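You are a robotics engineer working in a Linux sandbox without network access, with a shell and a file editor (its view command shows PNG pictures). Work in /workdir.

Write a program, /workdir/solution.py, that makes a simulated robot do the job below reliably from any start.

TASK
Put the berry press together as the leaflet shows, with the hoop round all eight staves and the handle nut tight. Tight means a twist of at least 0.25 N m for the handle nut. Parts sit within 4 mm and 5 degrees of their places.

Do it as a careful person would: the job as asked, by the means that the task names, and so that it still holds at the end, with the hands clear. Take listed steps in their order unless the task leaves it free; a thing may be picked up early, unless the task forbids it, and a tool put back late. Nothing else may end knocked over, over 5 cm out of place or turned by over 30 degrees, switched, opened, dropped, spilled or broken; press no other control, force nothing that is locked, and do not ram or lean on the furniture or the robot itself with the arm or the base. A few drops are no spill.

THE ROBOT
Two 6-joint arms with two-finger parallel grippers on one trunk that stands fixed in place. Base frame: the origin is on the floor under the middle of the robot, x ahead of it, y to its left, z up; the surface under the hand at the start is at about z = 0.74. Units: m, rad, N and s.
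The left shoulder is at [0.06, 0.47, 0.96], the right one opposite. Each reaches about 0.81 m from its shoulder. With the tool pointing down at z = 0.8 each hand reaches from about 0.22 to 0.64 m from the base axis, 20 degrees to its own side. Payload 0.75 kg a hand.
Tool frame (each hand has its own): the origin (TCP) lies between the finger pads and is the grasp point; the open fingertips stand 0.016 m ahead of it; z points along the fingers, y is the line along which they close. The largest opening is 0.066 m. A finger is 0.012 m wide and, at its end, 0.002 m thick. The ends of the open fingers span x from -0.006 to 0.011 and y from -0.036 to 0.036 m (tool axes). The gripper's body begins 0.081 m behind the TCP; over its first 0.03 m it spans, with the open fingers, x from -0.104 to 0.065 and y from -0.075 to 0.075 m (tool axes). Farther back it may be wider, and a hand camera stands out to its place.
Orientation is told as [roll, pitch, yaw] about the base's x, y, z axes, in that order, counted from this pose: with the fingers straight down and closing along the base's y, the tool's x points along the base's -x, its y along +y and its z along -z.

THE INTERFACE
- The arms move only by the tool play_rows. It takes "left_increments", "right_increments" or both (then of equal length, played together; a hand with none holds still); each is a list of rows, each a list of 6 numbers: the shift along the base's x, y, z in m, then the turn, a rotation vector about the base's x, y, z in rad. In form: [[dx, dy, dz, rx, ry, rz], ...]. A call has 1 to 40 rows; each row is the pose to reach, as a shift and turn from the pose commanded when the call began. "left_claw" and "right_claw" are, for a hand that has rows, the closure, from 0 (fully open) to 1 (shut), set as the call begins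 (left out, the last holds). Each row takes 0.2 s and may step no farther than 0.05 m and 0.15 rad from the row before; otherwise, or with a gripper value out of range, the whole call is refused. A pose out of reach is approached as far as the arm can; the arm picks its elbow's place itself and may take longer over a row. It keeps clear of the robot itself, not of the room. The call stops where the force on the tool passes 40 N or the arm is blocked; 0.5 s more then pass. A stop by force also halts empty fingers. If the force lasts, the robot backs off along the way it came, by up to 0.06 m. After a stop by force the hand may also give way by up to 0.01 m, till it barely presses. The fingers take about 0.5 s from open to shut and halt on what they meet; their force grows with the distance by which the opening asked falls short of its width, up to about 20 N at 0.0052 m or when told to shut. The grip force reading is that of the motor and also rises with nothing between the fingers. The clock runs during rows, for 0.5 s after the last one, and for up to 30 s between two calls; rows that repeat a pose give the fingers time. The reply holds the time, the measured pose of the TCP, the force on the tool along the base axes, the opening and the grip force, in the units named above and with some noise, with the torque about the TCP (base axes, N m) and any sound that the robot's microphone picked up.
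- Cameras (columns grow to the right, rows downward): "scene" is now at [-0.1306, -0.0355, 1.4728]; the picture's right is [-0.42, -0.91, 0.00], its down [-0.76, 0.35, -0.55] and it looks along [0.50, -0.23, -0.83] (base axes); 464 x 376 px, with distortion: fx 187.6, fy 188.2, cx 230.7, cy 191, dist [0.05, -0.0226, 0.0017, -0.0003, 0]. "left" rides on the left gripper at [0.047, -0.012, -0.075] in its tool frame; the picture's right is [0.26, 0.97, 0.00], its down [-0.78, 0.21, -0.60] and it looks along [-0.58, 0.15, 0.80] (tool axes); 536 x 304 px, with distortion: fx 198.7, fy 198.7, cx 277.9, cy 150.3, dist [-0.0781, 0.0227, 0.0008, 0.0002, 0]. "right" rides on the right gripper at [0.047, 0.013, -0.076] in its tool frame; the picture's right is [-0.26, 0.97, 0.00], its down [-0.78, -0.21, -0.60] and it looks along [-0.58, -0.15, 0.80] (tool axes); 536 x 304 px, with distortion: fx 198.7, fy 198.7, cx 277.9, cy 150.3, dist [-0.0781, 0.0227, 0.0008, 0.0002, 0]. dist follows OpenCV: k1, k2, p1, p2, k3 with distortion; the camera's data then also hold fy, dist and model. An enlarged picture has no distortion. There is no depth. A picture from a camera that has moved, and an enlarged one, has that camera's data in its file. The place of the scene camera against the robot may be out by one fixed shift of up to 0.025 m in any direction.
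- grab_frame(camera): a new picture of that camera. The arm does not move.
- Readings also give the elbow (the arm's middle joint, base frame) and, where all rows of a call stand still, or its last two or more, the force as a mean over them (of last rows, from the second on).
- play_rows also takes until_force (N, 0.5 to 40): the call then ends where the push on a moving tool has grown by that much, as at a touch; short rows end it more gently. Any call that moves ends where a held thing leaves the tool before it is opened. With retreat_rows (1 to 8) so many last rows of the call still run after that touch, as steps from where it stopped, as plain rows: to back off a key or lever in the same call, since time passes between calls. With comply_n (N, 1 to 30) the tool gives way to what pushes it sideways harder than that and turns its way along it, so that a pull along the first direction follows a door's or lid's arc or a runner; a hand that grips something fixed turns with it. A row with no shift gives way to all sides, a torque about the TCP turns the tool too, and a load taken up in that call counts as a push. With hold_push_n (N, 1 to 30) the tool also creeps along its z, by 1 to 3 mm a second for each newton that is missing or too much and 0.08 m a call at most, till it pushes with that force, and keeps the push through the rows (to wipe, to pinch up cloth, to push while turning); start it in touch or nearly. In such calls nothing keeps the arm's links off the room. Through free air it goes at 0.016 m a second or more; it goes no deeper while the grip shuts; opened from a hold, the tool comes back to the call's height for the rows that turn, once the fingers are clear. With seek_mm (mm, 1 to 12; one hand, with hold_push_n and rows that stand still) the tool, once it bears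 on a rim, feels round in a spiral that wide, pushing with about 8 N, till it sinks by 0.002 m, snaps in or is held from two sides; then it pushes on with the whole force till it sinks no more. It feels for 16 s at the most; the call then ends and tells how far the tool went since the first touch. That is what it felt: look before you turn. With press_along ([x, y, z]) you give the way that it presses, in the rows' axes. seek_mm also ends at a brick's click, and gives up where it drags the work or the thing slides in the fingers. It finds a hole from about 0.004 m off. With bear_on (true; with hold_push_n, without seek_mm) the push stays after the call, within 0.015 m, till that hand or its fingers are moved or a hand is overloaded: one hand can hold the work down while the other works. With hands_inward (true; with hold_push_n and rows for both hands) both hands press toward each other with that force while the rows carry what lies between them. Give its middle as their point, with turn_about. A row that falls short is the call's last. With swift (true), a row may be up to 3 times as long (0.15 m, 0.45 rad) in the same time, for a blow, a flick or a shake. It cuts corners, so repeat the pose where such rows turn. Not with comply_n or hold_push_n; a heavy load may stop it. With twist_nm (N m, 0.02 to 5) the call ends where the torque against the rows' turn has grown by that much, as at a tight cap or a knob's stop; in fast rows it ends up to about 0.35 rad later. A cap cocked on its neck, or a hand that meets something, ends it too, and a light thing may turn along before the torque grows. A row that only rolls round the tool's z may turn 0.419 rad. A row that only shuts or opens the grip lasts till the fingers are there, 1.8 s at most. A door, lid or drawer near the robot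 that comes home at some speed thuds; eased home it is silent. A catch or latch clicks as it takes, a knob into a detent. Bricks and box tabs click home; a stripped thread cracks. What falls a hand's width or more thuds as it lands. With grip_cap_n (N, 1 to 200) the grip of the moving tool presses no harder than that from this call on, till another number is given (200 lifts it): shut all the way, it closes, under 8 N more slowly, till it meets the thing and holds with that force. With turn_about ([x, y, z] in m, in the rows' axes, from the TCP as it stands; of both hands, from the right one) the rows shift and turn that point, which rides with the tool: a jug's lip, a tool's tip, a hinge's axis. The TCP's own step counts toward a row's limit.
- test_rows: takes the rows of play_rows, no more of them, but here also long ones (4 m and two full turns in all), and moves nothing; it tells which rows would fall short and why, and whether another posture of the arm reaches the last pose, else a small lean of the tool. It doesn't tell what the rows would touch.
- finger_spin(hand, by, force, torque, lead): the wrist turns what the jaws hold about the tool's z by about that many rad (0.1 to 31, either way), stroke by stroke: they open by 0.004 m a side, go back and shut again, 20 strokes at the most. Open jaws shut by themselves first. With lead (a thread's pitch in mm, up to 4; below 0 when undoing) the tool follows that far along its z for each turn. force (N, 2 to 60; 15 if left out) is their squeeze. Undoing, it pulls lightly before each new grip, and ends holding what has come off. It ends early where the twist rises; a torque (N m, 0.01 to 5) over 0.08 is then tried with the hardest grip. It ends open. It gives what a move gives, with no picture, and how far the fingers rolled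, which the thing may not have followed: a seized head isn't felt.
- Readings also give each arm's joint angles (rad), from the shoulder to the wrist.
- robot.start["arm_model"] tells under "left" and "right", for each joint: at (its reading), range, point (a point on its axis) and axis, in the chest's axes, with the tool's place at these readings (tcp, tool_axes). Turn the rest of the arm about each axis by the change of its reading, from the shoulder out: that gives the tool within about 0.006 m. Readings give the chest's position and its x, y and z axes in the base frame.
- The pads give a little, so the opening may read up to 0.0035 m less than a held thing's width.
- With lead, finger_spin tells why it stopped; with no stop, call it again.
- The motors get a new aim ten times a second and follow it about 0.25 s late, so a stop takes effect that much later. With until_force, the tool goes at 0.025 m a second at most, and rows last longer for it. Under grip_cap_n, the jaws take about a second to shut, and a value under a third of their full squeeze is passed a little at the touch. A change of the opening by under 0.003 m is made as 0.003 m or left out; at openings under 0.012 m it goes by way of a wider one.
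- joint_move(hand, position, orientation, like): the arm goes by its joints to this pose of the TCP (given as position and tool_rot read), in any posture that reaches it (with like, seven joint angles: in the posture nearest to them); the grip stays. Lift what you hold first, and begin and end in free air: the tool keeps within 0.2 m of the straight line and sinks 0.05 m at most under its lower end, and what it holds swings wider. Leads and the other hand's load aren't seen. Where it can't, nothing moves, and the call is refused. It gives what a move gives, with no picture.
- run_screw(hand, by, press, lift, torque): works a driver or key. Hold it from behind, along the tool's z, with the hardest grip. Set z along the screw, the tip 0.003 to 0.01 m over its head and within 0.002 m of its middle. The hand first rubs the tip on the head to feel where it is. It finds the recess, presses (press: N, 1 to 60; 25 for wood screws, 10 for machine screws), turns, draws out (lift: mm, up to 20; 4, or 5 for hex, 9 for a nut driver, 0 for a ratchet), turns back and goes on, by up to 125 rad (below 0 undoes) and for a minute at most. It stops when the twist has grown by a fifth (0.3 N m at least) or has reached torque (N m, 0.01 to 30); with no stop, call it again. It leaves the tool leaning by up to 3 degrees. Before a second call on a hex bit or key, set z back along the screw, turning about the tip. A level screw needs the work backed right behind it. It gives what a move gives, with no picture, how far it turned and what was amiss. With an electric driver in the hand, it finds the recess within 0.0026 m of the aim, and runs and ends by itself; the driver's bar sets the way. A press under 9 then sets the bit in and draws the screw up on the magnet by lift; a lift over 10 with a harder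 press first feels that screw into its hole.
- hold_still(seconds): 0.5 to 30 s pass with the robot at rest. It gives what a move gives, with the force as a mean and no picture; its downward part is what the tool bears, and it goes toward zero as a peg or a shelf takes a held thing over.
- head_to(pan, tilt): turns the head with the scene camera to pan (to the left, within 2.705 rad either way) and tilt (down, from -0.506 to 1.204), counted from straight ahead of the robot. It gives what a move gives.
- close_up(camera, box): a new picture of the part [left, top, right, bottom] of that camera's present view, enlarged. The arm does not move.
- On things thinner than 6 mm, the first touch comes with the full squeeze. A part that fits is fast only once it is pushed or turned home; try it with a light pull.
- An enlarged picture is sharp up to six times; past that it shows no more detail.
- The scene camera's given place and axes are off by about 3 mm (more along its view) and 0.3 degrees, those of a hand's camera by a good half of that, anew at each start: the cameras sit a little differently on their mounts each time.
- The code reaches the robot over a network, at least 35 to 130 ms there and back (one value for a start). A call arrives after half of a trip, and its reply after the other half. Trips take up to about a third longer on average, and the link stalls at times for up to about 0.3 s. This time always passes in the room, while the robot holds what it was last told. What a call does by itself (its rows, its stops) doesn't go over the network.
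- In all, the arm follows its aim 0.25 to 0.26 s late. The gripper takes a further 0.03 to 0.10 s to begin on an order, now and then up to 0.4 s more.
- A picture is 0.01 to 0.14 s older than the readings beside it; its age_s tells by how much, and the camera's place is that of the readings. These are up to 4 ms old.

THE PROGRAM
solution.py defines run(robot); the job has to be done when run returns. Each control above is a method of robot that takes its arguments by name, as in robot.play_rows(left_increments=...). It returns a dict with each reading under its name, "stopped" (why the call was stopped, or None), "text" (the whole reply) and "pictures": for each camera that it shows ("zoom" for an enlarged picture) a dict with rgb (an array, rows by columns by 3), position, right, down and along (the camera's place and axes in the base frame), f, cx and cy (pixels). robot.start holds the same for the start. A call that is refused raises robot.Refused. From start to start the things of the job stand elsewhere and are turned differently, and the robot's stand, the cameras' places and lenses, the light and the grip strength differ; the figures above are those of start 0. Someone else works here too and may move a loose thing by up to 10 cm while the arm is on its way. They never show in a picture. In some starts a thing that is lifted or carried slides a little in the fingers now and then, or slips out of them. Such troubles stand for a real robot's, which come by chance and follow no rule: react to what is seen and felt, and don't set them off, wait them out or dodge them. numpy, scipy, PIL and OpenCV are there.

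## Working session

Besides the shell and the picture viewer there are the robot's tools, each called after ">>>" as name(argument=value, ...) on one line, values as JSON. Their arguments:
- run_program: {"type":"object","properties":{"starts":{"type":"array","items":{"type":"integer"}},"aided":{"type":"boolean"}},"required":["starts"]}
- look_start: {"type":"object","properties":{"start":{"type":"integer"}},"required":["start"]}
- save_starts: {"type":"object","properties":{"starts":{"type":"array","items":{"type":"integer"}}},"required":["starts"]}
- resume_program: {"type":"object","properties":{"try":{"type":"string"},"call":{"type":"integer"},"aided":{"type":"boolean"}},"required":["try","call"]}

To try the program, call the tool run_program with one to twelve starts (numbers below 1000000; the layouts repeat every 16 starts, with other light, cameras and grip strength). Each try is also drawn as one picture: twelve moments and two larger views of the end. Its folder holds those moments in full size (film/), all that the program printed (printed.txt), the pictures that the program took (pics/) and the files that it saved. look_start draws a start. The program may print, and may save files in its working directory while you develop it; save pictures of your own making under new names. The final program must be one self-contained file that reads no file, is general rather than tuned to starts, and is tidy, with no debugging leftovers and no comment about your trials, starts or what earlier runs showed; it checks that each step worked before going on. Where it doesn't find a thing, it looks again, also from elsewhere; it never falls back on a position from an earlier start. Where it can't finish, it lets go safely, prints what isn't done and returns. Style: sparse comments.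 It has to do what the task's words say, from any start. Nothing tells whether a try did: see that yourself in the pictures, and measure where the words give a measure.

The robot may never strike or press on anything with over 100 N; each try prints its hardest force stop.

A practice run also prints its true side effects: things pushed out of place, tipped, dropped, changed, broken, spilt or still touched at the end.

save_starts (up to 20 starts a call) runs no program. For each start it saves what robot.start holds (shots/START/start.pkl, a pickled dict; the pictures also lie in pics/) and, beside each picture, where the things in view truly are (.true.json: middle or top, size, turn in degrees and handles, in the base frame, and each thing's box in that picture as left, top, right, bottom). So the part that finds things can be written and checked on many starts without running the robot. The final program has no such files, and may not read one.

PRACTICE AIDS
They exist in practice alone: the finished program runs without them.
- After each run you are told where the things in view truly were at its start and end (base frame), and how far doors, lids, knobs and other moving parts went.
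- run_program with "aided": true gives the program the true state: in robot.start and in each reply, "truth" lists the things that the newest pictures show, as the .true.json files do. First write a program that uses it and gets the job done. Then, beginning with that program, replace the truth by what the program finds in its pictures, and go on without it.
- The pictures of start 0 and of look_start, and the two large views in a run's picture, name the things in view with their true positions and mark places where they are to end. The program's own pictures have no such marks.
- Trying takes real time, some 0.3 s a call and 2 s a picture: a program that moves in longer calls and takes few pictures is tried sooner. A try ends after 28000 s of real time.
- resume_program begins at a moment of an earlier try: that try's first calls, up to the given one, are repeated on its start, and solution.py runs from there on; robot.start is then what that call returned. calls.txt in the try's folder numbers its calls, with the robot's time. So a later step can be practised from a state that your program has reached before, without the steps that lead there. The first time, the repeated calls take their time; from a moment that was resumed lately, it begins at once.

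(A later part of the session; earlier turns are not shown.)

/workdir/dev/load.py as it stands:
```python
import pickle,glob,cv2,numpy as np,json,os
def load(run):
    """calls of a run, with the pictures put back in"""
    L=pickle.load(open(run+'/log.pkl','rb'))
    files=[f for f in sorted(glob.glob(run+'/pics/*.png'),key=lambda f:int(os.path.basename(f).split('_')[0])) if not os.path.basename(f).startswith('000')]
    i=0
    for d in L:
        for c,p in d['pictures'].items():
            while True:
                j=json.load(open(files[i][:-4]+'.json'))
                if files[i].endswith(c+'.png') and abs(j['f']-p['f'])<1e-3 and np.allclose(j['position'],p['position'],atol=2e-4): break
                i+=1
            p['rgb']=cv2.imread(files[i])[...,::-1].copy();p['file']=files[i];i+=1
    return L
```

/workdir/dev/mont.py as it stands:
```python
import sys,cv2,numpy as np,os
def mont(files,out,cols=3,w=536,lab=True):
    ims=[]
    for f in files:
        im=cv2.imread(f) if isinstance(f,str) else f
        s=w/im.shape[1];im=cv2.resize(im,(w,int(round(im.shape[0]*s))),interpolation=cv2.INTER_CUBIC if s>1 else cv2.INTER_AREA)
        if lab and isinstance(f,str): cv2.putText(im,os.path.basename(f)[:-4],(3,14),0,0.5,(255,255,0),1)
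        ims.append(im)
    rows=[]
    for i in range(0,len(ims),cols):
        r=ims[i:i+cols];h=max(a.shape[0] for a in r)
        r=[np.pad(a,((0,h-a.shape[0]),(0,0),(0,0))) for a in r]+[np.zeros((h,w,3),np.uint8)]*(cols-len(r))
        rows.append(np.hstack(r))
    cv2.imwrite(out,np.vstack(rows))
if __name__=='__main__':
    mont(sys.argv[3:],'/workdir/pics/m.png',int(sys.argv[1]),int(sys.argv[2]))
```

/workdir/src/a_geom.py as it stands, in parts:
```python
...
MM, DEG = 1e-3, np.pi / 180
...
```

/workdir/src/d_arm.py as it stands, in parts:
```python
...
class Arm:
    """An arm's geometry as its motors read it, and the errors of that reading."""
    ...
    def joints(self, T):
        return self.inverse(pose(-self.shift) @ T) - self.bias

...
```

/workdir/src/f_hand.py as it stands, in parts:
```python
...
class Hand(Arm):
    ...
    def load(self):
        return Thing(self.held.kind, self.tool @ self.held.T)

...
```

```bash
cd /workdir; for s in 3 5 7 14; do echo == $s; grep -E "PICK|TROUBLE|press sup|lower|BASE" runs/012_start$s/log.txt | cut -c1-150; done
```

```text
== 3
 123.4 #66 BASE [ 434.5 -351.6  740. ] -0.223552466871486 true shift [-9.  -2.4  0. ]
 123.4 #66 PICK sleeve right at [ 415.  -203.3  775. ] rest 0 w 34 tilt 34>34 to [ 434.5 -351.6  776. ] real 159
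 149.1 #82   press sup 1.00 seen 31 [ 0.3 -0.3  0.2] [-0. -0. -0.]
 166.3 #93   lower [3.1 0.6 0.8]
 169.9 #95 PICK stave right at [ 264.4 -202.9  790. ] rest 0 w 6 tilt 24>24 to [ 434.7 -293.6  776. ] real 227
 187.8 #110   press sup 0.85 seen 215 [ 0.4  0.1 -0.3] [0.2 0.  0.2]
 192.0 #114   lower [-0.1 -0.2 -0.8]
 196.2 #116 PICK stave right at [ 553.3 -300.9  790. ] rest 0 w 6 tilt 24>24 to [ 492.5 -351.8  776. ] real 268
 222.8 #132   press sup 0.96 seen 165 [0.2 0.  0.1] [-0.  -0.1  0.1]
 232.8 #142   lower [2.3 1.9 0.9]
 236.0 #144 PICK stave right at [ 534.4 -193.5  790. ] rest 0 w 6 tilt 24>24 to [ 475.7 -310.8  776. ] real 336
 269.3 #169   press sup 0.88 seen 109 [ 0.5  0.4 -0.1] [ 0.1 -0.2 -0. ]
 279.8 #179   lower [-1.2  0.  -0.1]
 283.0 #181 PICK stave right at [ 468.8 -228.8  790. ] rest 0 w 6 tilt 12>12 to [ 475.3 -392.8  776. ] real 403
 311.0 #201   press sup 0.95 seen 156 [-0.1  0.1 -0.3] [-0.   0.   0.1]
 319.0 #209   lower [ 0.3  0.6 -2.8]
 322.2 #211 PICK stave right at [ 309.1 -416.9  790. ] rest 0 w 34 tilt 12>12 to [ 376.5 -351.4  776. ] real 458
 348.2 #225   press sup 0.92 seen 186 [ 0.5  0.  -0.1] [ 0.  -0.   0.1]
 355.4 #231   lower [ 1.9 -0.6  1.7]
 358.6 #233 PICK stave right at [ 658.2 -124.9  790. ] rest 0 w 6 tilt 54>54 to [ 393.3 -392.5  776. ] real 507
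 388.6 #254   press sup 0.93 seen 52 [-0.   0.2  0.1] [-0.  0. -0.]
 396.9 #263   press sup 0.92 seen 29 [0.4 0.2 0.1] [ 0.  0. -0.]
 405.7 #273   press sup 0.94 seen 35 [0.4 0.3 0.1] [ 0. -0. -0.]
 413.7 #282   press sup 0.93 seen 31 [0.3 0.2 0. ] [-0.  0. -0.]
 418.9 #287   lower [ 0.4 -0.1 -2.3]
 422.9 #289 PICK stave left at [537.2 110.4 790. ] rest 0 w 34 tilt 24>24 to [320. -10. 740.] real 599
 422.9 #289 TROUBLE no free way for the arm
 436.1 #309 PICK stave left at [537.4 110.4 790. ] rest 0 w 34 tilt 24>24 to [320. -10. 740.] real 623
 476.4 #338   lower [1.6 0.  0.9]
 480.1 #340 PICK stave right at [321.4  -9.9 790. ] rest 0 w 6 tilt 24>24 to [ 393.6 -310.4  776. ] real 673
 509.6 #357   press sup 0.93 seen 85 [0.1 0.4 0.1] [ 0.1  0.  -0. ]
 523.4 #370   lower [ 2.3 -0.   5.3]
 524.6 #372   press sup 0.91 seen 76 [0.1 0.2 0. ] [ 0.  0. -0.]
 534.2 #383   press sup 0.90 seen 59 [ 0.1  0.1 -0.1] [ 0.  0. -0.]
 541.0 #392   press sup 0.90 seen 59 [ 0.1 -0.1 -0.1] [0. 0. 0.]
 547.6 #400 TROUBLE the stave does not go in
== 5
 137.2 #66 BASE [ 424.1 -252.7  740. ] -0.25353705312349833 true shift [-18.8  -3.4   0. ]
 137.2 #66 PICK sleeve right at [344.6 145.2 775. ] rest 0 w 34 tilt 54>54 to [ 424.1 -252.7  776. ] real 197
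 165.7 #84   press sup 0.00 seen 0 [0. 0. 0.] [0. 0. 0.]
 184.0 #95   lower [2.2 0.3 0. ]
 187.1 #97 PICK stave right at [ 403.9 -110.   790. ] rest 0 w 6 tilt 24>24 to [ 482.1 -253.   776. ] real 281
 216.2 #121   press sup 0.95 seen 197 [ 0.  -0.5  0.1] [-0.  -0.1  0.1]
 227.7 #131   lower [-0.2  0.7  1.4]
 231.8 #133 PICK stave right at [322.6  48.5 790. ] rest 0 w 6 tilt 24>24 to [ 464.9 -293.9  776. ] real 347
 254.3 #151   press sup 0.96 seen 183 [-0.5 -0.1  0.1] [-0.1  0.   0.1]
 261.2 #158   lower [3.8 1.6 0.7]
 264.3 #160 PICK stave right at [349.9 -37.1 790. ] rest 0 w 6 tilt 24>24 to [ 424.4 -194.7  776. ] real 396
 290.0 #178   press sup 0.92 seen 148 [-0.2  0.1  0.4] [0.  0.1 0. ]
 300.5 #189   lower [3.7 1.8 0.3]
 303.6 #191 PICK stave right at [ 545.1 -168.2  790. ] rest 0 w 6 tilt 12>12 to [ 465.3 -211.9  776. ] real 456
 331.4 #212   press sup 0.84 seen 133 [ 0.2  0.  -0.1] [ 0. -0. -0.]
 340.3 #221   lower [ 1.5 -0.4 -0.1]
 344.3 #223 PICK stave right at [547.2   6.4 790. ] rest 0 w 34 tilt 34>34 to [ 366.1 -252.5  776. ] real 515
 367.5 #243   press sup 0.94 seen 132 [-0.   0.1 -0.4] [-0.   0.1  0. ]
 376.6 #253   lower [ 2.3  1.6 -0.7]
 379.7 #255 PICK stave right at [ 535.7 -214.6  790. ] rest 0 w 6 tilt 12>12 to [ 382.9 -293.6  776. ] real 563
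 390.1 #264 TROUBLE the fingers met something at the stave
 397.4 #282 PICK stave right at [ 536.8 -214.7  790. ] rest 0 w 6 tilt 12>12 to [ 382.9 -293.6  776. ] real 597
 427.4 #303   press sup 0.92 seen 99 [-0.2  0.1 -0.1] [ 0.  0. -0.]
 436.8 #314   press sup 0.94 seen 101 [ 0.   0.5 -0.2] [0.1 0.  0.1]
 444.0 #322   lower [ 1.1  0.8 -0.5]
 446.9 #324 PICK stave left at [431.1 227.7 790. ] rest 0 w 6 tilt 0>0 to [320.  20. 740.] real 661
 476.1 #346   lower [-2.3  0.2  3.5]
 479.1 #348 PICK stave right at [317.9  20.2 790. ] rest 0 w 6 tilt 24>24 to [ 423.8 -310.7  776. ] real 704
 513.2 #367   press sup 0.78 seen 81 [ 0.5  0.6 -0.3] [ 0.1 -0.1 -0. ]
 519.0 #375   press sup 0.84 seen 81 [ 0.4  0.7 -0.3] [ 0.1 -0.1 -0. ]
 527.0 #385   press sup 0.82 seen 82 [ 0.5  1.  -0.2] [ 0.1 -0.  -0.1]
 533.8 #395   press sup 0.80 seen 81 [ 0.5  1.2 -0.2] [ 0.1 -0.1 -0. ]
 541.3 #404 TROUBLE the stave does not go in
== 7
 147.2 #74 BASE [ 444.6 -187.5  740. ] 0.5928482601239798 true shift [ 0.9 12.   0. ]
 147.2 #74 PICK sleeve right at [295.1  58.4 775. ] rest 0 w 34 tilt 34>34 to [ 444.6 -187.5  776. ] real 196
 165.2 #89   press sup 1.00 seen 14 [ 0.4 -0.5 -0.2] [-0.1 -0.   0. ]
 185.4 #103   lower [-2.1  0.7  1.7]
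 188.7 #105 PICK stave right at [ 483.9 -328.7  790. ] rest 0 w 6 tilt 24>24 to [ 486.1 -228.1  776. ] real 262
 208.8 #119   press sup 0.97 seen 191 [-0.4 -0.9  0.3] [-0.2  0.   0.1]
 219.0 #129   lower [4.6 1.9 0.5]
 222.4 #131 PICK stave right at [330.  -33.4 790. ] rest 0 w 6 tilt 24>24 to [ 485.2 -146.1  776. ] real 318
 248.8 #147   press sup 0.89 seen 164 [-0.3 -0.4 -0.3] [-0.  -0.1 -0.1]
 262.1 #159   lower [ 0.1 -1.2  0.4]
 265.2 #161 PICK stave right at [414.2 -61.  790. ] rest 0 w 6 tilt 24>24 to [ 444.  -129.5  776. ] real 377
 282.0 #178   press sup 0.90 seen 136 [-0.6 -0.4 -0.1] [0.  0.1 0. ]
 293.6 #189   lower [ 1.2 -0.5  0.9]
 296.6 #191 PICK stave right at [294.3 127.3 790. ] rest 0 w 6 tilt 24>24 to [ 502.6 -186.9  776. ] real 421
 319.2 #207   press sup 0.94 seen 106 [-0.4 -0.4 -0.5] [-0.1  0.   0. ]
 328.4 #218   press sup 0.86 seen 132 [ 0.5 -0.4 -0.4] [-0.1 -0.1 -0. ]
== 14
 131.3 #66 BASE [ 453.9 -134.1  740. ] 0.6289605200849667 true shift [10.4 15.4  0. ]
 131.3 #66 PICK sleeve left at [366.4 218.4 775. ] rest 0 w 34 tilt 54>54 to [ 453.9 -134.1  776. ] real 172
 158.9 #85   press sup 0.85 seen 174 [ 0.3  0.7 -0.2] [ 0.1 -0.1  0.1]
 170.2 #97   press sup 0.84 seen 179 [ 0.   1.2 -0.1] [ 0.2 -0.1  0.1]
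 191.4 #113   press sup 0.81 seen 154 [ 0.2  1.1 -0. ] [ 0.1 -0.   0.2]
 227.7 #137   press sup 0.84 seen 149 [ 0.2  1.2 -0. ] [ 0.1 -0.   0.1]
 247.8 #155 TROUBLE the sleeve does not go in
```

```bash
cd /workdir; f(){ grep -v refit | cut -c1-200 | sed 's/the force on the tool changed by.*//; s/dq \[[^]]*\]//' | grep -v '! play_rows stopped'; }; sed -n '/#348 PICK/,/#386/p' runs/012_start5/log.txt | f | tail -n +10; echo; sed -n '/#83 /,/#125/p' runs/012_start14/log.txt | f; ls runs/012_start5 | grep -E 'v0(29|30|31|36|37)'
```

```text
 497.2 #359      play r 1  err [0.9 0.3 0.2] [ 0.2  0.  -0.2]  F [2.  3.7 1.8] gap 21.8 
 498.6 #360      play r 3  err [-0.6  0.1 -0.6] [-0.2 -0.2  0.2]  F [3.6 8.  3.3] gap 5.1 
 499.9 #361      play r 4  err [-0.8  0.1 -5.7] [-0.4  0.2  0. ]  F [ 0.1 -0.6 -6.4] gap 5.1 
 499.9 #362   load sup 0.92 seen 128 [0.3 0.4 0.3] [-0.3  0.3 -0. ] truth [-1.   0.9  3.1]
 506.5 #363      play r 26  err [ 2.4  6.  13.1] [ 2.   1.7 -1.1]  F [-7.9 -0.5 -6.4] gap 5.1 
 512.4 #364      play r 26  err [-3.6 -1.9 -4.5] [ 0.4  2.4 -0.6]  F [-11.3  -4.9   0.5] gap 5.1 
 512.4 #365   load sup 0.91 seen 127 [ 0.2  0.1 -0.5] [-0.  -0.3 -0. ] truth [-0.7  0.9  2.1]
 513.2 #366      play r 1  err [ 1.7  0.1 -1.6] [-0.1  0.4  0.5]  F [14.1  4.4 -1.8] gap 5.1 
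 513.2 #367   press sup 0.78 seen 81 [ 0.5  0.6 -0.3] [ 0.1 -0.1 -0. ]
 513.2 #368   load sup 0.87 seen 129 [-0.3  0.1 -0.3] [-0.  -0.3  0.1] truth [-0.3  0.4  3.1]
 514.2 #369      play r 1  err [2.2 0.5 4. ] [ 0.1 -0.3  0. ]  F [14.1  4.5 -1.4] gap 5.1 
 515.0 #370      play r 1  err [ 0.6 -0.  -0.6] [ 0.1 -0.4 -0.1]  F [13.4  3.4 -1.8] gap 5.1 
 515.7 #371      play r 1  err [-0.7  0.2 -0.7] [ 0.1 -0.2 -0.1]  F [-2.3 -1.4 -3. ] gap 5.1 
 516.9 #372      play r 7 {'until_force': 6} err [-0.4  0.7 14.7] [ 0.2 -0.2 -0.1]  F [ 2.4  1.2 -0.8] gap 5.1 STOP
 518.3 #373      play r 7 {'until_force': 6} err [-3.1 -0.1 13.6] [-0.   0.5  0.1]  F [-6.6 -2.4  0.4] gap 5.1 STOP
 519.0 #374      play r 1  err [-1.5 -0.5 -1.2] [-0.2  0.7  0.4]  F [-4.2 -2.  -4.9] gap 5.1 
 519.0 #375   press sup 0.84 seen 81 [ 0.4  0.7 -0.3] [ 0.1 -0.1 -0. ]
 519.0 #376   load sup 0.93 seen 127 [ 0.3 -0.1 -0.6] [0.1 0.3 0. ] truth [-0.4  0.9  2.6]
 520.0 #377      play r 1  err [ 0.6  0.4 -2.4] [-0.1  0.6  0.2]  F [-12.   -3.7  -0.9] gap 5.1 
 520.7 #378      play r 1  err [ 1.5  0.9 -3.6] [0.  0.2 0. ]  F [14.7  3.1 -2.3] gap 5.1 
 521.5 #379      play r 1  err [ 0.5 -0.6  0.1] [-0.3 -0.1 -0.1]  F [13.4  4.8 -1.5] gap 5.1 
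 522.2 #380      play r 1  err [0.2 0.3 0.7] [-0.1 -0.2 -0.3]  F [14.   5.8 -1.4] gap 5.1 
 523.8 #381      play r 7 {'until_force': 6} err [-1.5  0.5 13.8] [0.3 0.1 0.3]  F [-8.6 -2.3 -1.4] gap 5.1 STOP
 525.0 #382      play r 6 {'until_force': 6} err [-2.4 -0.3 13.5] [0.2 0.4 0.2]  F [-1.3 -0.9 -0.2] gap 5.1 STOP
 526.3 #383      play r 6 {'until_force': 6} err [-3.7 -1.3 12.8] [-0.1  0.8 -0. ]  F [-2.5 -0.4 -0.5] gap 5.1 STOP
 527.0 #384      play r 1  err [-1.1 -0.7 -3.9] [-0.3  0.6 -0.1]  F [-1.  -1.2 -5.8] gap 5.1 
 527.0 #385   press sup 0.82 seen 82 [ 0.5  1.  -0.2] [ 0.1 -0.  -0.1]
 527.0 #386   load sup 0.92 seen 128 [-0.4  0.1  0.5] [-0.1 -0.1 -0. ] truth [-0.4  0.6  3. ]

 156.8 #83   load sup 0.89 seen 125 [-0.3 -0.1 -0.3] [-0.1 -0.3  0.1] truth [-3.1  1.1  2.6]
 158.9 #84      play l 7  err [ 1.9  0.8 -5.2] [0.2 0.6 0. ]  F [ 1.1 -2.  -2.2] gap 32.1 
 158.9 #85   press sup 0.85 seen 174 [ 0.3  0.7 -0.2] [ 0.1 -0.1  0.1]
 158.9 #86   load sup 0.96 seen 127 [-0.2 -0.1  0.4] [ 0.1 -0.2  0. ] truth [-2.6  1.3  1.6]
 160.0 #87      play l 1  err [  1.1   0.  -12.6] [ 0.8  0.1 -0.1]  F [  5.3 -12.7  -2.9] gap 32.1 
 160.8 #88    ! play_rows left hand out of reach, approached as far as the arm can: row 1 (row 1: the arm is stretched; short by 0.011 m and 0.017 rad)
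 160.8 #88      play l 1  err [  1.1   0.4 -12.2] [ 0.9 -0.  -0.2]  F [  5.5 -13.6  -2.4] gap 32.1 
 161.6 #89      play l 1  err [-0.6  2.5  6.9] [-0.  -0.2  0.1]  F [-0.6  2.8 -2.5] gap 32.1 
 162.4 #90    ! play_rows left hand out of reach, approached as far as the arm can: row 1 (row 1: the arm is stretched; short by 0.007 m and 0.0 rad)
 162.4 #90      play l 1  err [-0.8  2.5  7. ] [-0.  -0.2  0.2]  F [ 0.4  3.9 -3.2] gap 32.1 
 163.2 #91      play l 1  err [-0.4  0.1  6.7] [-0.6 -0.3 -0.2]  F [ 1.8 -6.2 -0.3] gap 32.1 
 164.3 #92      play l 14 {'until_force': 6} err [-2.6  4.  23.8] [-1. -0.  0.]  F [-2.3  4.6  0. ] gap 32.1 STOP
 165.9 #93      play l 15 {'until_force': 6} err [-2.3  2.1  7.6] [-0.3  0.4  0. ]  F [ 2.7 -8.  -1. ] gap 32.1 STOP
 167.3 #94      play l 12 {'until_force': 6} err [-0.9  1.7 10.4] [-1.  -0.   0.3]  F [ 0.2 -1.6  2.3] gap 32.1 STOP
 168.6 #95      play l 12 {'until_force': 6} err [-1.9  1.4  5.9] [-0.5  0.3  0.1]  F [-1.1  4.3  2.2] gap 32.1 STOP
 170.2 #96      play l 4  err [-0.4  0.4 -7.3] [0.9 0.2 0. ]  F [-0.7  1.  -2.7] gap 32.1 
 170.2 #97   press sup 0.84 seen 179 [ 0.   1.2 -0.1] [ 0.2 -0.1  0.1]
 170.2 #98   load sup 0.95 seen 127 [ 0.1 -0.1 -0.1] [0.  0.2 0. ] truth [-2.   2.   1.9]
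 171.2 #99      play l 1  err [ 0.5 -0.7 -0.9] [ 0.2 -0.2 -0.3]  F [-0.8  0.2  0.1] gap 32.1 
 172.0 #100      play l 1  err [ 0.6 -0.7 -1.3] [-0.  -0.  -0.2]  F [ 0.4 -0.3 -0.6] gap 32.1 
 172.8 #101      play l 1  err [  0.6   0.6 -12. ] [0.7 0.7 0.3]  F [ 0.8 -3.  -1.8] gap 32.1 
 173.6 #102      play l 1  err [ 0.9  0.5 -5.2] [0.6 0.  0.1]  F [ 0.8 -1.2 -5.6] gap 32.1 
 174.5 #103    ! play_rows left hand out of reach, approached as far as the arm can: row 1 (row 1: the arm is stretched; short by 0.012 m and 0.017 rad)
 174.5 #103      play l 1  err [0.8 0.9 4.3] [ 0.  -0.3 -0.1]  F [-0.3  2.  -1.8] gap 32.1 
 177.9 #104      play l 14 {'until_force': 6} err [1.1 0.4 3.6] [-0.4 -0.3  0.1]  F [ 0.1 -2.4 -0.7] gap 32.1 
 181.0 #105      play l 11 {'until_force': 6} err [ 0.3 -0.2 -8.6] [0.3 0.2 0.3]  F [-1.5  6.4 -0.7] gap 32.1 STOP
 182.6 #106      play l 13 {'until_force': 6} err [0.1 0.6 1.6] [-0.2 -0.1  0.3]  F [-1.5  3.7  1.9] gap 32.1 STOP
 185.6 #107      play l 12 {'until_force': 6} err [-0.7 -1.4 -7.2] [ 0.5  0.3 -0.5]  F [ 0.1 -2.3 -0.7] gap 32.1 
 186.8 #108      play l 12 {'until_force': 6} err [ -0.5  -2.3 -21. ] [ 1.3  0.6 -0.5]  F [ 0.2 -0.8  0.6] gap 32.1 STOP
 187.8 #109      play l 16 {'until_force': 6} err [  0.4  -1.4 -34.4] [1.7 0.7 0.1]  F [-2.   5.3 -3.2] gap 32.1 STOP
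 188.9 #110      play l 20 {'until_force': 6} err [  1.2  -2.2 -21.8] [0.8 0.2 0.1]  F [ 2.1 -4.1  2.2] gap 32.1 STOP
 189.6 #111      play l 16 {'until_force': 6} err [  1.2  -1.9 -16.8] [ 0.7 -0.   0. ]  F [-3.1  8.2  1.5] gap 32.1 STOP
 191.4 #112      play l 6  err [ -0.3  -2.4 -12.4] [ 0.7  0.4 -0.4]  F [ 0.4 -2.  -5.2] gap 32.1 
 191.4 #113   press sup 0.81 seen 154 [ 0.2  1.1 -0. ] [ 0.1 -0.   0.2]
 191.4 #114   load sup 0.94 seen 125 [-0.1 -0.1  0.1] [0.1 0.  0.2] truth [-1.8  1.5  1.7]
 192.5 #115      play l 1  err [  0.3  -0.6 -10. ] [0.6 0.3 0.1]  F [ 0.8 -4.9 -4.7] gap 32.1 
 193.3 #116    ! play_rows left hand out of reach, approached as far as the arm can: row 1 (row 1: the arm is stretched; short by 0.011 m and 0.017 rad)
 193.3 #116      play l 1  err [  0.4  -0.5 -10.1] [0.7 0.2 0.1]  F [ 0.3 -5.6 -4.5] gap 32.1 
 194.1 #117      play l 1  err [-0.5  0.6  1.6] [ 0.1  0.1 -0.1]  F [ 0.6 -3.3 -5.2] gap 32.1 
 195.0 #118      play l 1  err [-0.3 -0.5 -1.2] [ 0.1  0.2 -0.3]  F [ 1.5 -6.4 -3.7] gap 32.1 
 195.8 #119      play l 1  err [0.2 1.5 3. ] [-0.  -0.   0.1]  F [-0.2  1.6 -2.5] gap 32.1 
 197.3 #120      play l 14 {'until_force': 6} err [ 0.3  3.8 14.1] [-0.8 -0.2  0.6]  F [-2.1  6.1 -0.6] gap 32.1 STOP
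 198.6 #121      play l 13 {'until_force': 6} err [ 1.1  1.2 -1.7] [-0.3  0.1  0.5]  F [-1.9  4.5 -0.6] gap 32.1 STOP
 201.6 #122      play l 12 {'until_force': 6} err [0.6 0.6 5.7] [-0.6 -0.1  0.1]  F [-0.5  3.1  1.8] gap 32.1 
 204.7 #123      play l 12 {'until_force': 6} err [  0.3  -0.9 -19.5] [ 1.4  0.3 -0.2]  F [-1.5  5.  -2.1] gap 32.1 STOP
 208.3 #124      play l 15 {'until_force': 6} err [-0.6  0.2  7.3] [-0.5 -0.1 -0.2]  F [ 0.5  0.5 -2.1] gap 32.1 
v0290_refit.jpg
v0299_load.jpg
v0301_load.jpg
v0303_press.jpg
v0304_load.jpg
v0314_press.jpg
v0315_load.jpg
v0362_load.jpg
v0365_load.jpg
v0367_press.jpg
v0368_load.jpg
v0375_press.jpg
v0376_load.jpg
```

```bash
cd /workdir/runs; python3 ../dev/mont.py 3 1600 012_start5/v0{299,301,304,315,364,368}_load.jpg 012_start5/v0367_press.jpg 012_start14/v0085_press.jpg 012_start14/v0086_load.jpg
```

```text
[ WARN:0@0.055] global loadsave.cpp:275 findDecoder imread_('012_start5/v0364_load.jpg'): can't open/read file: check file path/integrity
Traceback (most recent call last):
  File "/workdir/runs/../dev/mont.py", line 16, in <module>
    mont(sys.argv[3:],'/workdir/pics/m.png',int(sys.argv[1]),int(sys.argv[2]))
    ~~~~^^^^^^^^^^^^^^^^^^^^^^^^^^^^^^^^^^^^^^^^^^^^^^^^^^^^^^^^^^^^^^^^^^^^^^
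  File "/workdir/runs/../dev/mont.py", line 6, in mont
    s=w/im.shape[1];im=cv2.resize(im,(w,int(round(im.shape[0]*s))),interpolation=cv2.INTER_CUBIC if s>1 else cv2.INTER_AREA)
        ^^^^^^^^
AttributeError: 'NoneType' object has no attribute 'shape'
```

```bash
cd /workdir/runs; cat ../dev/mont.py; python3 ../dev/mont.py 3 536 012_start5/v0{299,301,304,315,368}_load.jpg 012_start5/v0367_press.jpg 012_start14/v0085_press.jpg 012_start14/v0086_load.jpg 012_start3/v0372_press.jpg
```

```text
import sys,cv2,numpy as np,os
def mont(files,out,cols=3,w=536,lab=True):
    ims=[]
    for f in files:
        im=cv2.imread(f) if isinstance(f,str) else f
        s=w/im.shape[1];im=cv2.resize(im,(w,int(round(im.shape[0]*s))),interpolation=cv2.INTER_CUBIC if s>1 else cv2.INTER_AREA)
        if lab and isinstance(f,str): cv2.putText(im,os.path.basename(f)[:-4],(3,14),0,0.5,(255,255,0),1)
        ims.append(im)
    rows=[]
    for i in range(0,len(ims),cols):
        r=ims[i:i+cols];h=max(a.shape[0] for a in r)
        r=[np.pad(a,((0,h-a.shape[0]),(0,0),(0,0))) for a in r]+[np.zeros((h,w,3),np.uint8)]*(cols-len(r))
        rows.append(np.hstack(r))
    cv2.imwrite(out,np.vstack(rows))
if __name__=='__main__':
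    mont(sys.argv[3:],'/workdir/pics/m.png',int(sys.argv[1]),int(sys.argv[2]))
```

View /workdir/pics/m.png

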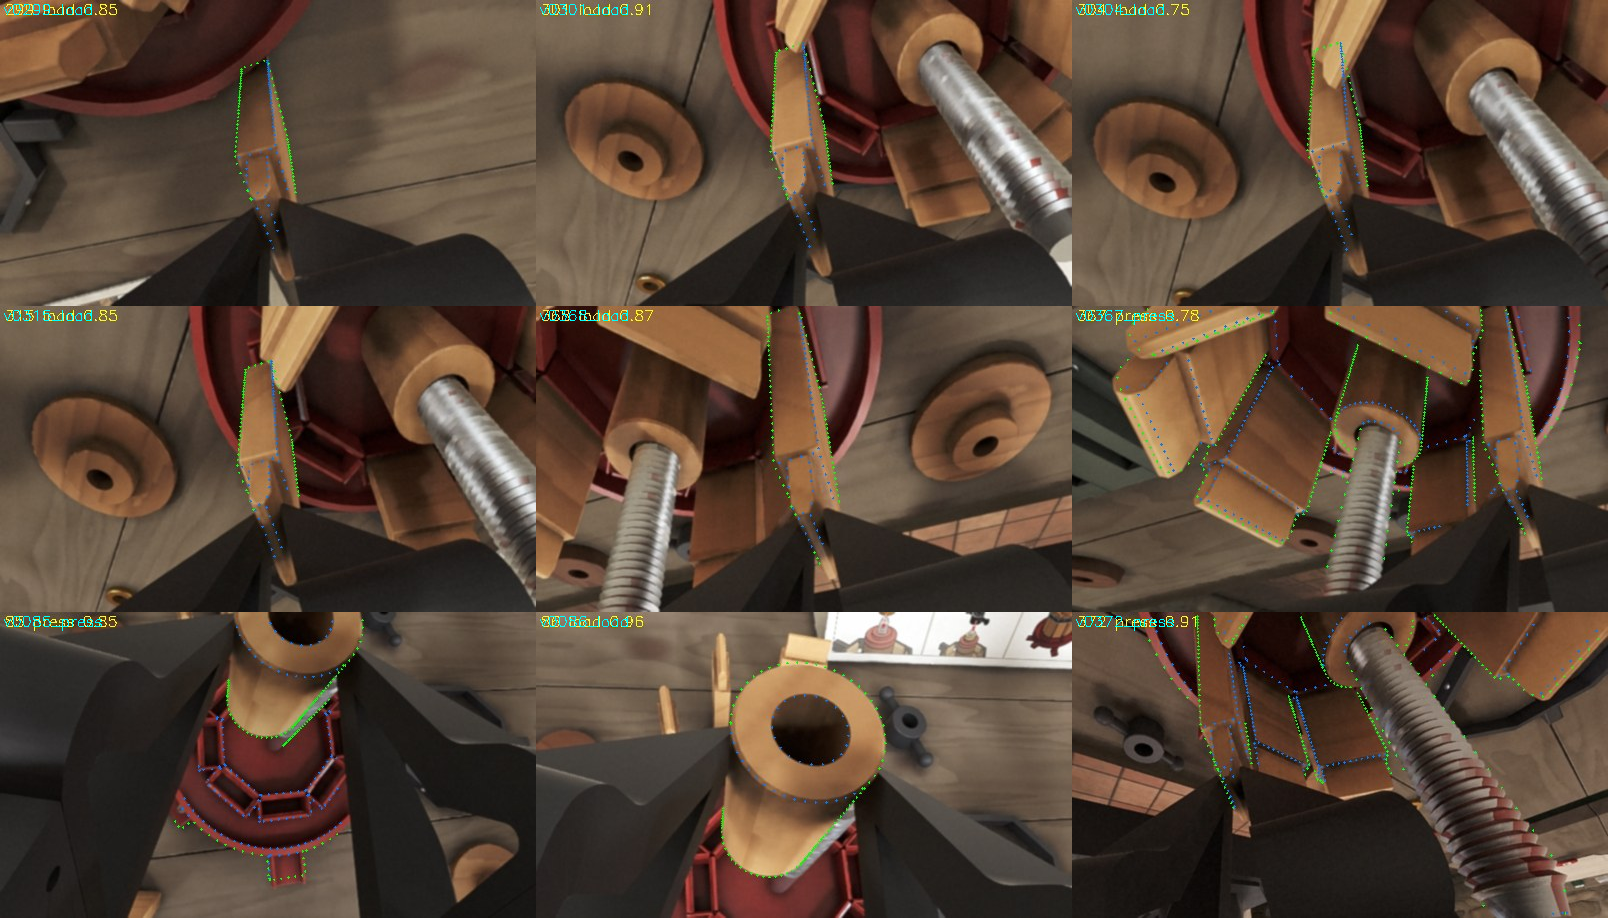

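```bash
cd /workdir; sed -n '/PICK sleeve/,/#106 /p' runs/012_start14/log.txt | grep play | cut -c1-170 | sed 's/F \[.*//' | tail -24; cat > dev/an10.py <<'E'
from lib import *
V=pickle.load(open('/workdir/runs/012_start14/views.pkl','rb'))
import re
l=[x for x in open('/workdir/runs/012_start14/log.txt') if 'cal left' in x][-1];print(l)
b=[np.array(x.split(),float) for x in re.findall(r'\[([^\]]*)\]',l)];a=Arm('left');a.bias=b[2]*DEG;a.shift=b[3]*MM
for v in V:
    if 76<v['call']<116: print(v['call'],a.joints(v['tool']),v['tool'][:3,3])
E
python3 dev/an10.py
```

```text
 160.8 #88      play l 1  err [  1.1   0.4 -12.2] [ 0.9 -0.  -0.2] dq [  1.5 -58.8 157.2  22.8 -64.  -58.6] 
 161.6 #89      play l 1  err [-0.6  2.5  6.9] [-0.  -0.2  0.1] dq [ -0.6 -56.7  92.6  13.1 -25.5 -29.8] 
 162.4 #90    ! play_rows left hand out of reach, approached as far as the arm can: row 1 (row 1: the arm is stretched; short by 0.007 m and 0.0 rad)
 162.4 #90      play l 1  err [-0.8  2.5  7. ] [-0.  -0.2  0.2] dq [ -1.2 -48.6  76.1  12.2 -17.9 -25.1] 
 163.2 #91      play l 1  err [-0.4  0.1  6.7] [-0.6 -0.3 -0.2] dq [ -0.6 -50.1  82.9  10.7 -33.3 -30.5] 
 164.3 #92    ! play_rows stopped in row 3 (left hand): the force on the tool changed by as much as was asked; the commanded pose now lies on the row's line, as far along
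 164.3 #92      play l 14 {'until_force': 6} err [-2.6  4.  23.8] [-1. -0.  0.] dq [ -0.7 -68.4  58.1  -3.7  -2.5  -5.8] 
 165.9 #93    ! play_rows stopped in row 5 (left hand): the force on the tool changed by as much as was asked; the commanded pose now lies on the row's line, as far along
 165.9 #93      play l 15 {'until_force': 6} err [-2.3  2.1  7.6] [-0.3  0.4  0. ] dq [ -0.8 -60.2  91.6   1.  -21.4 -27.3] 
 167.3 #94    ! play_rows stopped in row 4 (left hand): the force on the tool changed by as much as was asked; the commanded pose now lies on the row's line, as far along
 167.3 #94      play l 12 {'until_force': 6} err [-0.9  1.7 10.4] [-1.  -0.   0.3] dq [ -0.2 -61.2  90.1   7.8 -27.4 -38. ] 
 168.6 #95    ! play_rows stopped in row 4 (left hand): the force on the tool changed by as much as was asked; the commanded pose now lies on the row's line, as far along
 168.6 #95      play l 12 {'until_force': 6} err [-1.9  1.4  5.9] [-0.5  0.3  0.1] dq [ -0.6 -62.4 102.7   3.7 -30.1 -37.2] 
 170.2 #96      play l 4  err [-0.4  0.4 -7.3] [0.9 0.2 0. ] dq [ -0.8 -13.   46.9   6.  -12.4 -13.9] 
 171.2 #99      play l 1  err [ 0.5 -0.7 -0.9] [ 0.2 -0.2 -0.3] dq [  0.5  -6.6  17.8   2.8 -11.1  -0.8] 
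 172.0 #100      play l 1  err [ 0.6 -0.7 -1.3] [-0.  -0.  -0.2] dq [  1.2 -18.6  42.3   3.1 -20.6 -14.5] 
 172.8 #101      play l 1  err [  0.6   0.6 -12. ] [0.7 0.7 0.3] dq [  1.9  -7.7  48.    0.5 -14.1 -21.7] 
 173.6 #102      play l 1  err [ 0.9  0.5 -5.2] [0.6 0.  0.1] dq [ 0.9 11.9 -7.9  1.7  4.3  5.5] 
 174.5 #103    ! play_rows left hand out of reach, approached as far as the arm can: row 1 (row 1: the arm is stretched; short by 0.012 m and 0.017 rad)
 174.5 #103      play l 1  err [0.8 0.9 4.3] [ 0.  -0.3 -0.1] dq [  0.9 -27.2  43.2   7.8 -15.5 -10.4] 
 177.9 #104      play l 14 {'until_force': 6} err [1.1 0.4 3.6] [-0.4 -0.3  0.1] dq [  1.1 -33.9  60.2  10.8 -25.1 -25.8] 
 181.0 #105    ! play_rows stopped in row 11 (left hand): the force on the tool changed by as much as was asked; the commanded pose now lies on the row's line, as far alo
 181.0 #105      play l 11 {'until_force': 6} err [ 0.3 -0.2 -8.6] [0.3 0.2 0.3] dq [ -0.1 -13.6  53.8   8.5 -20.5 -29.5] 
 182.6 #106    ! play_rows stopped in row 5 (left hand): the force on the tool changed by as much as was asked; the commanded pose now lies on the row's line, as far alon
  73.8 #42   cal left sup 0.81 [-1.3  0.4 -0.1] [-0.1  0.2 -0.5] bias [ 0.6 -0.1 -0.5 -2.   1.4 -2.3] shift [11.3 17.5 -0.1] mount [-0.6  1.  -2. ]

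81 [-1.17  0.65  1.71  0.86  1.39  0.75] [0.35 0.21 0.83]
83 [-1.22  1.1   0.21  0.77  1.4   2.12] [ 0.43 -0.07  0.99]
85 [-1.23  1.1   0.21  0.8   1.27  2.22] [ 0.43 -0.1   1.01]
86 [-1.23  1.1   0.21  0.8   1.27  2.22] [ 0.43 -0.1   1.01]
97 [-1.24  1.1   0.21  0.82  1.27  2.22] [ 0.43 -0.1   1.01]
98 [-1.24  1.1   0.21  0.82  1.27  2.22] [ 0.43 -0.1   1.01]
113 [-1.24  1.11  0.21  0.81  1.26  2.22] [ 0.43 -0.1   1.  ]
114 [-1.24  1.11  0.21  0.81  1.26  2.22] [ 0.43 -0.1   1.  ]
```

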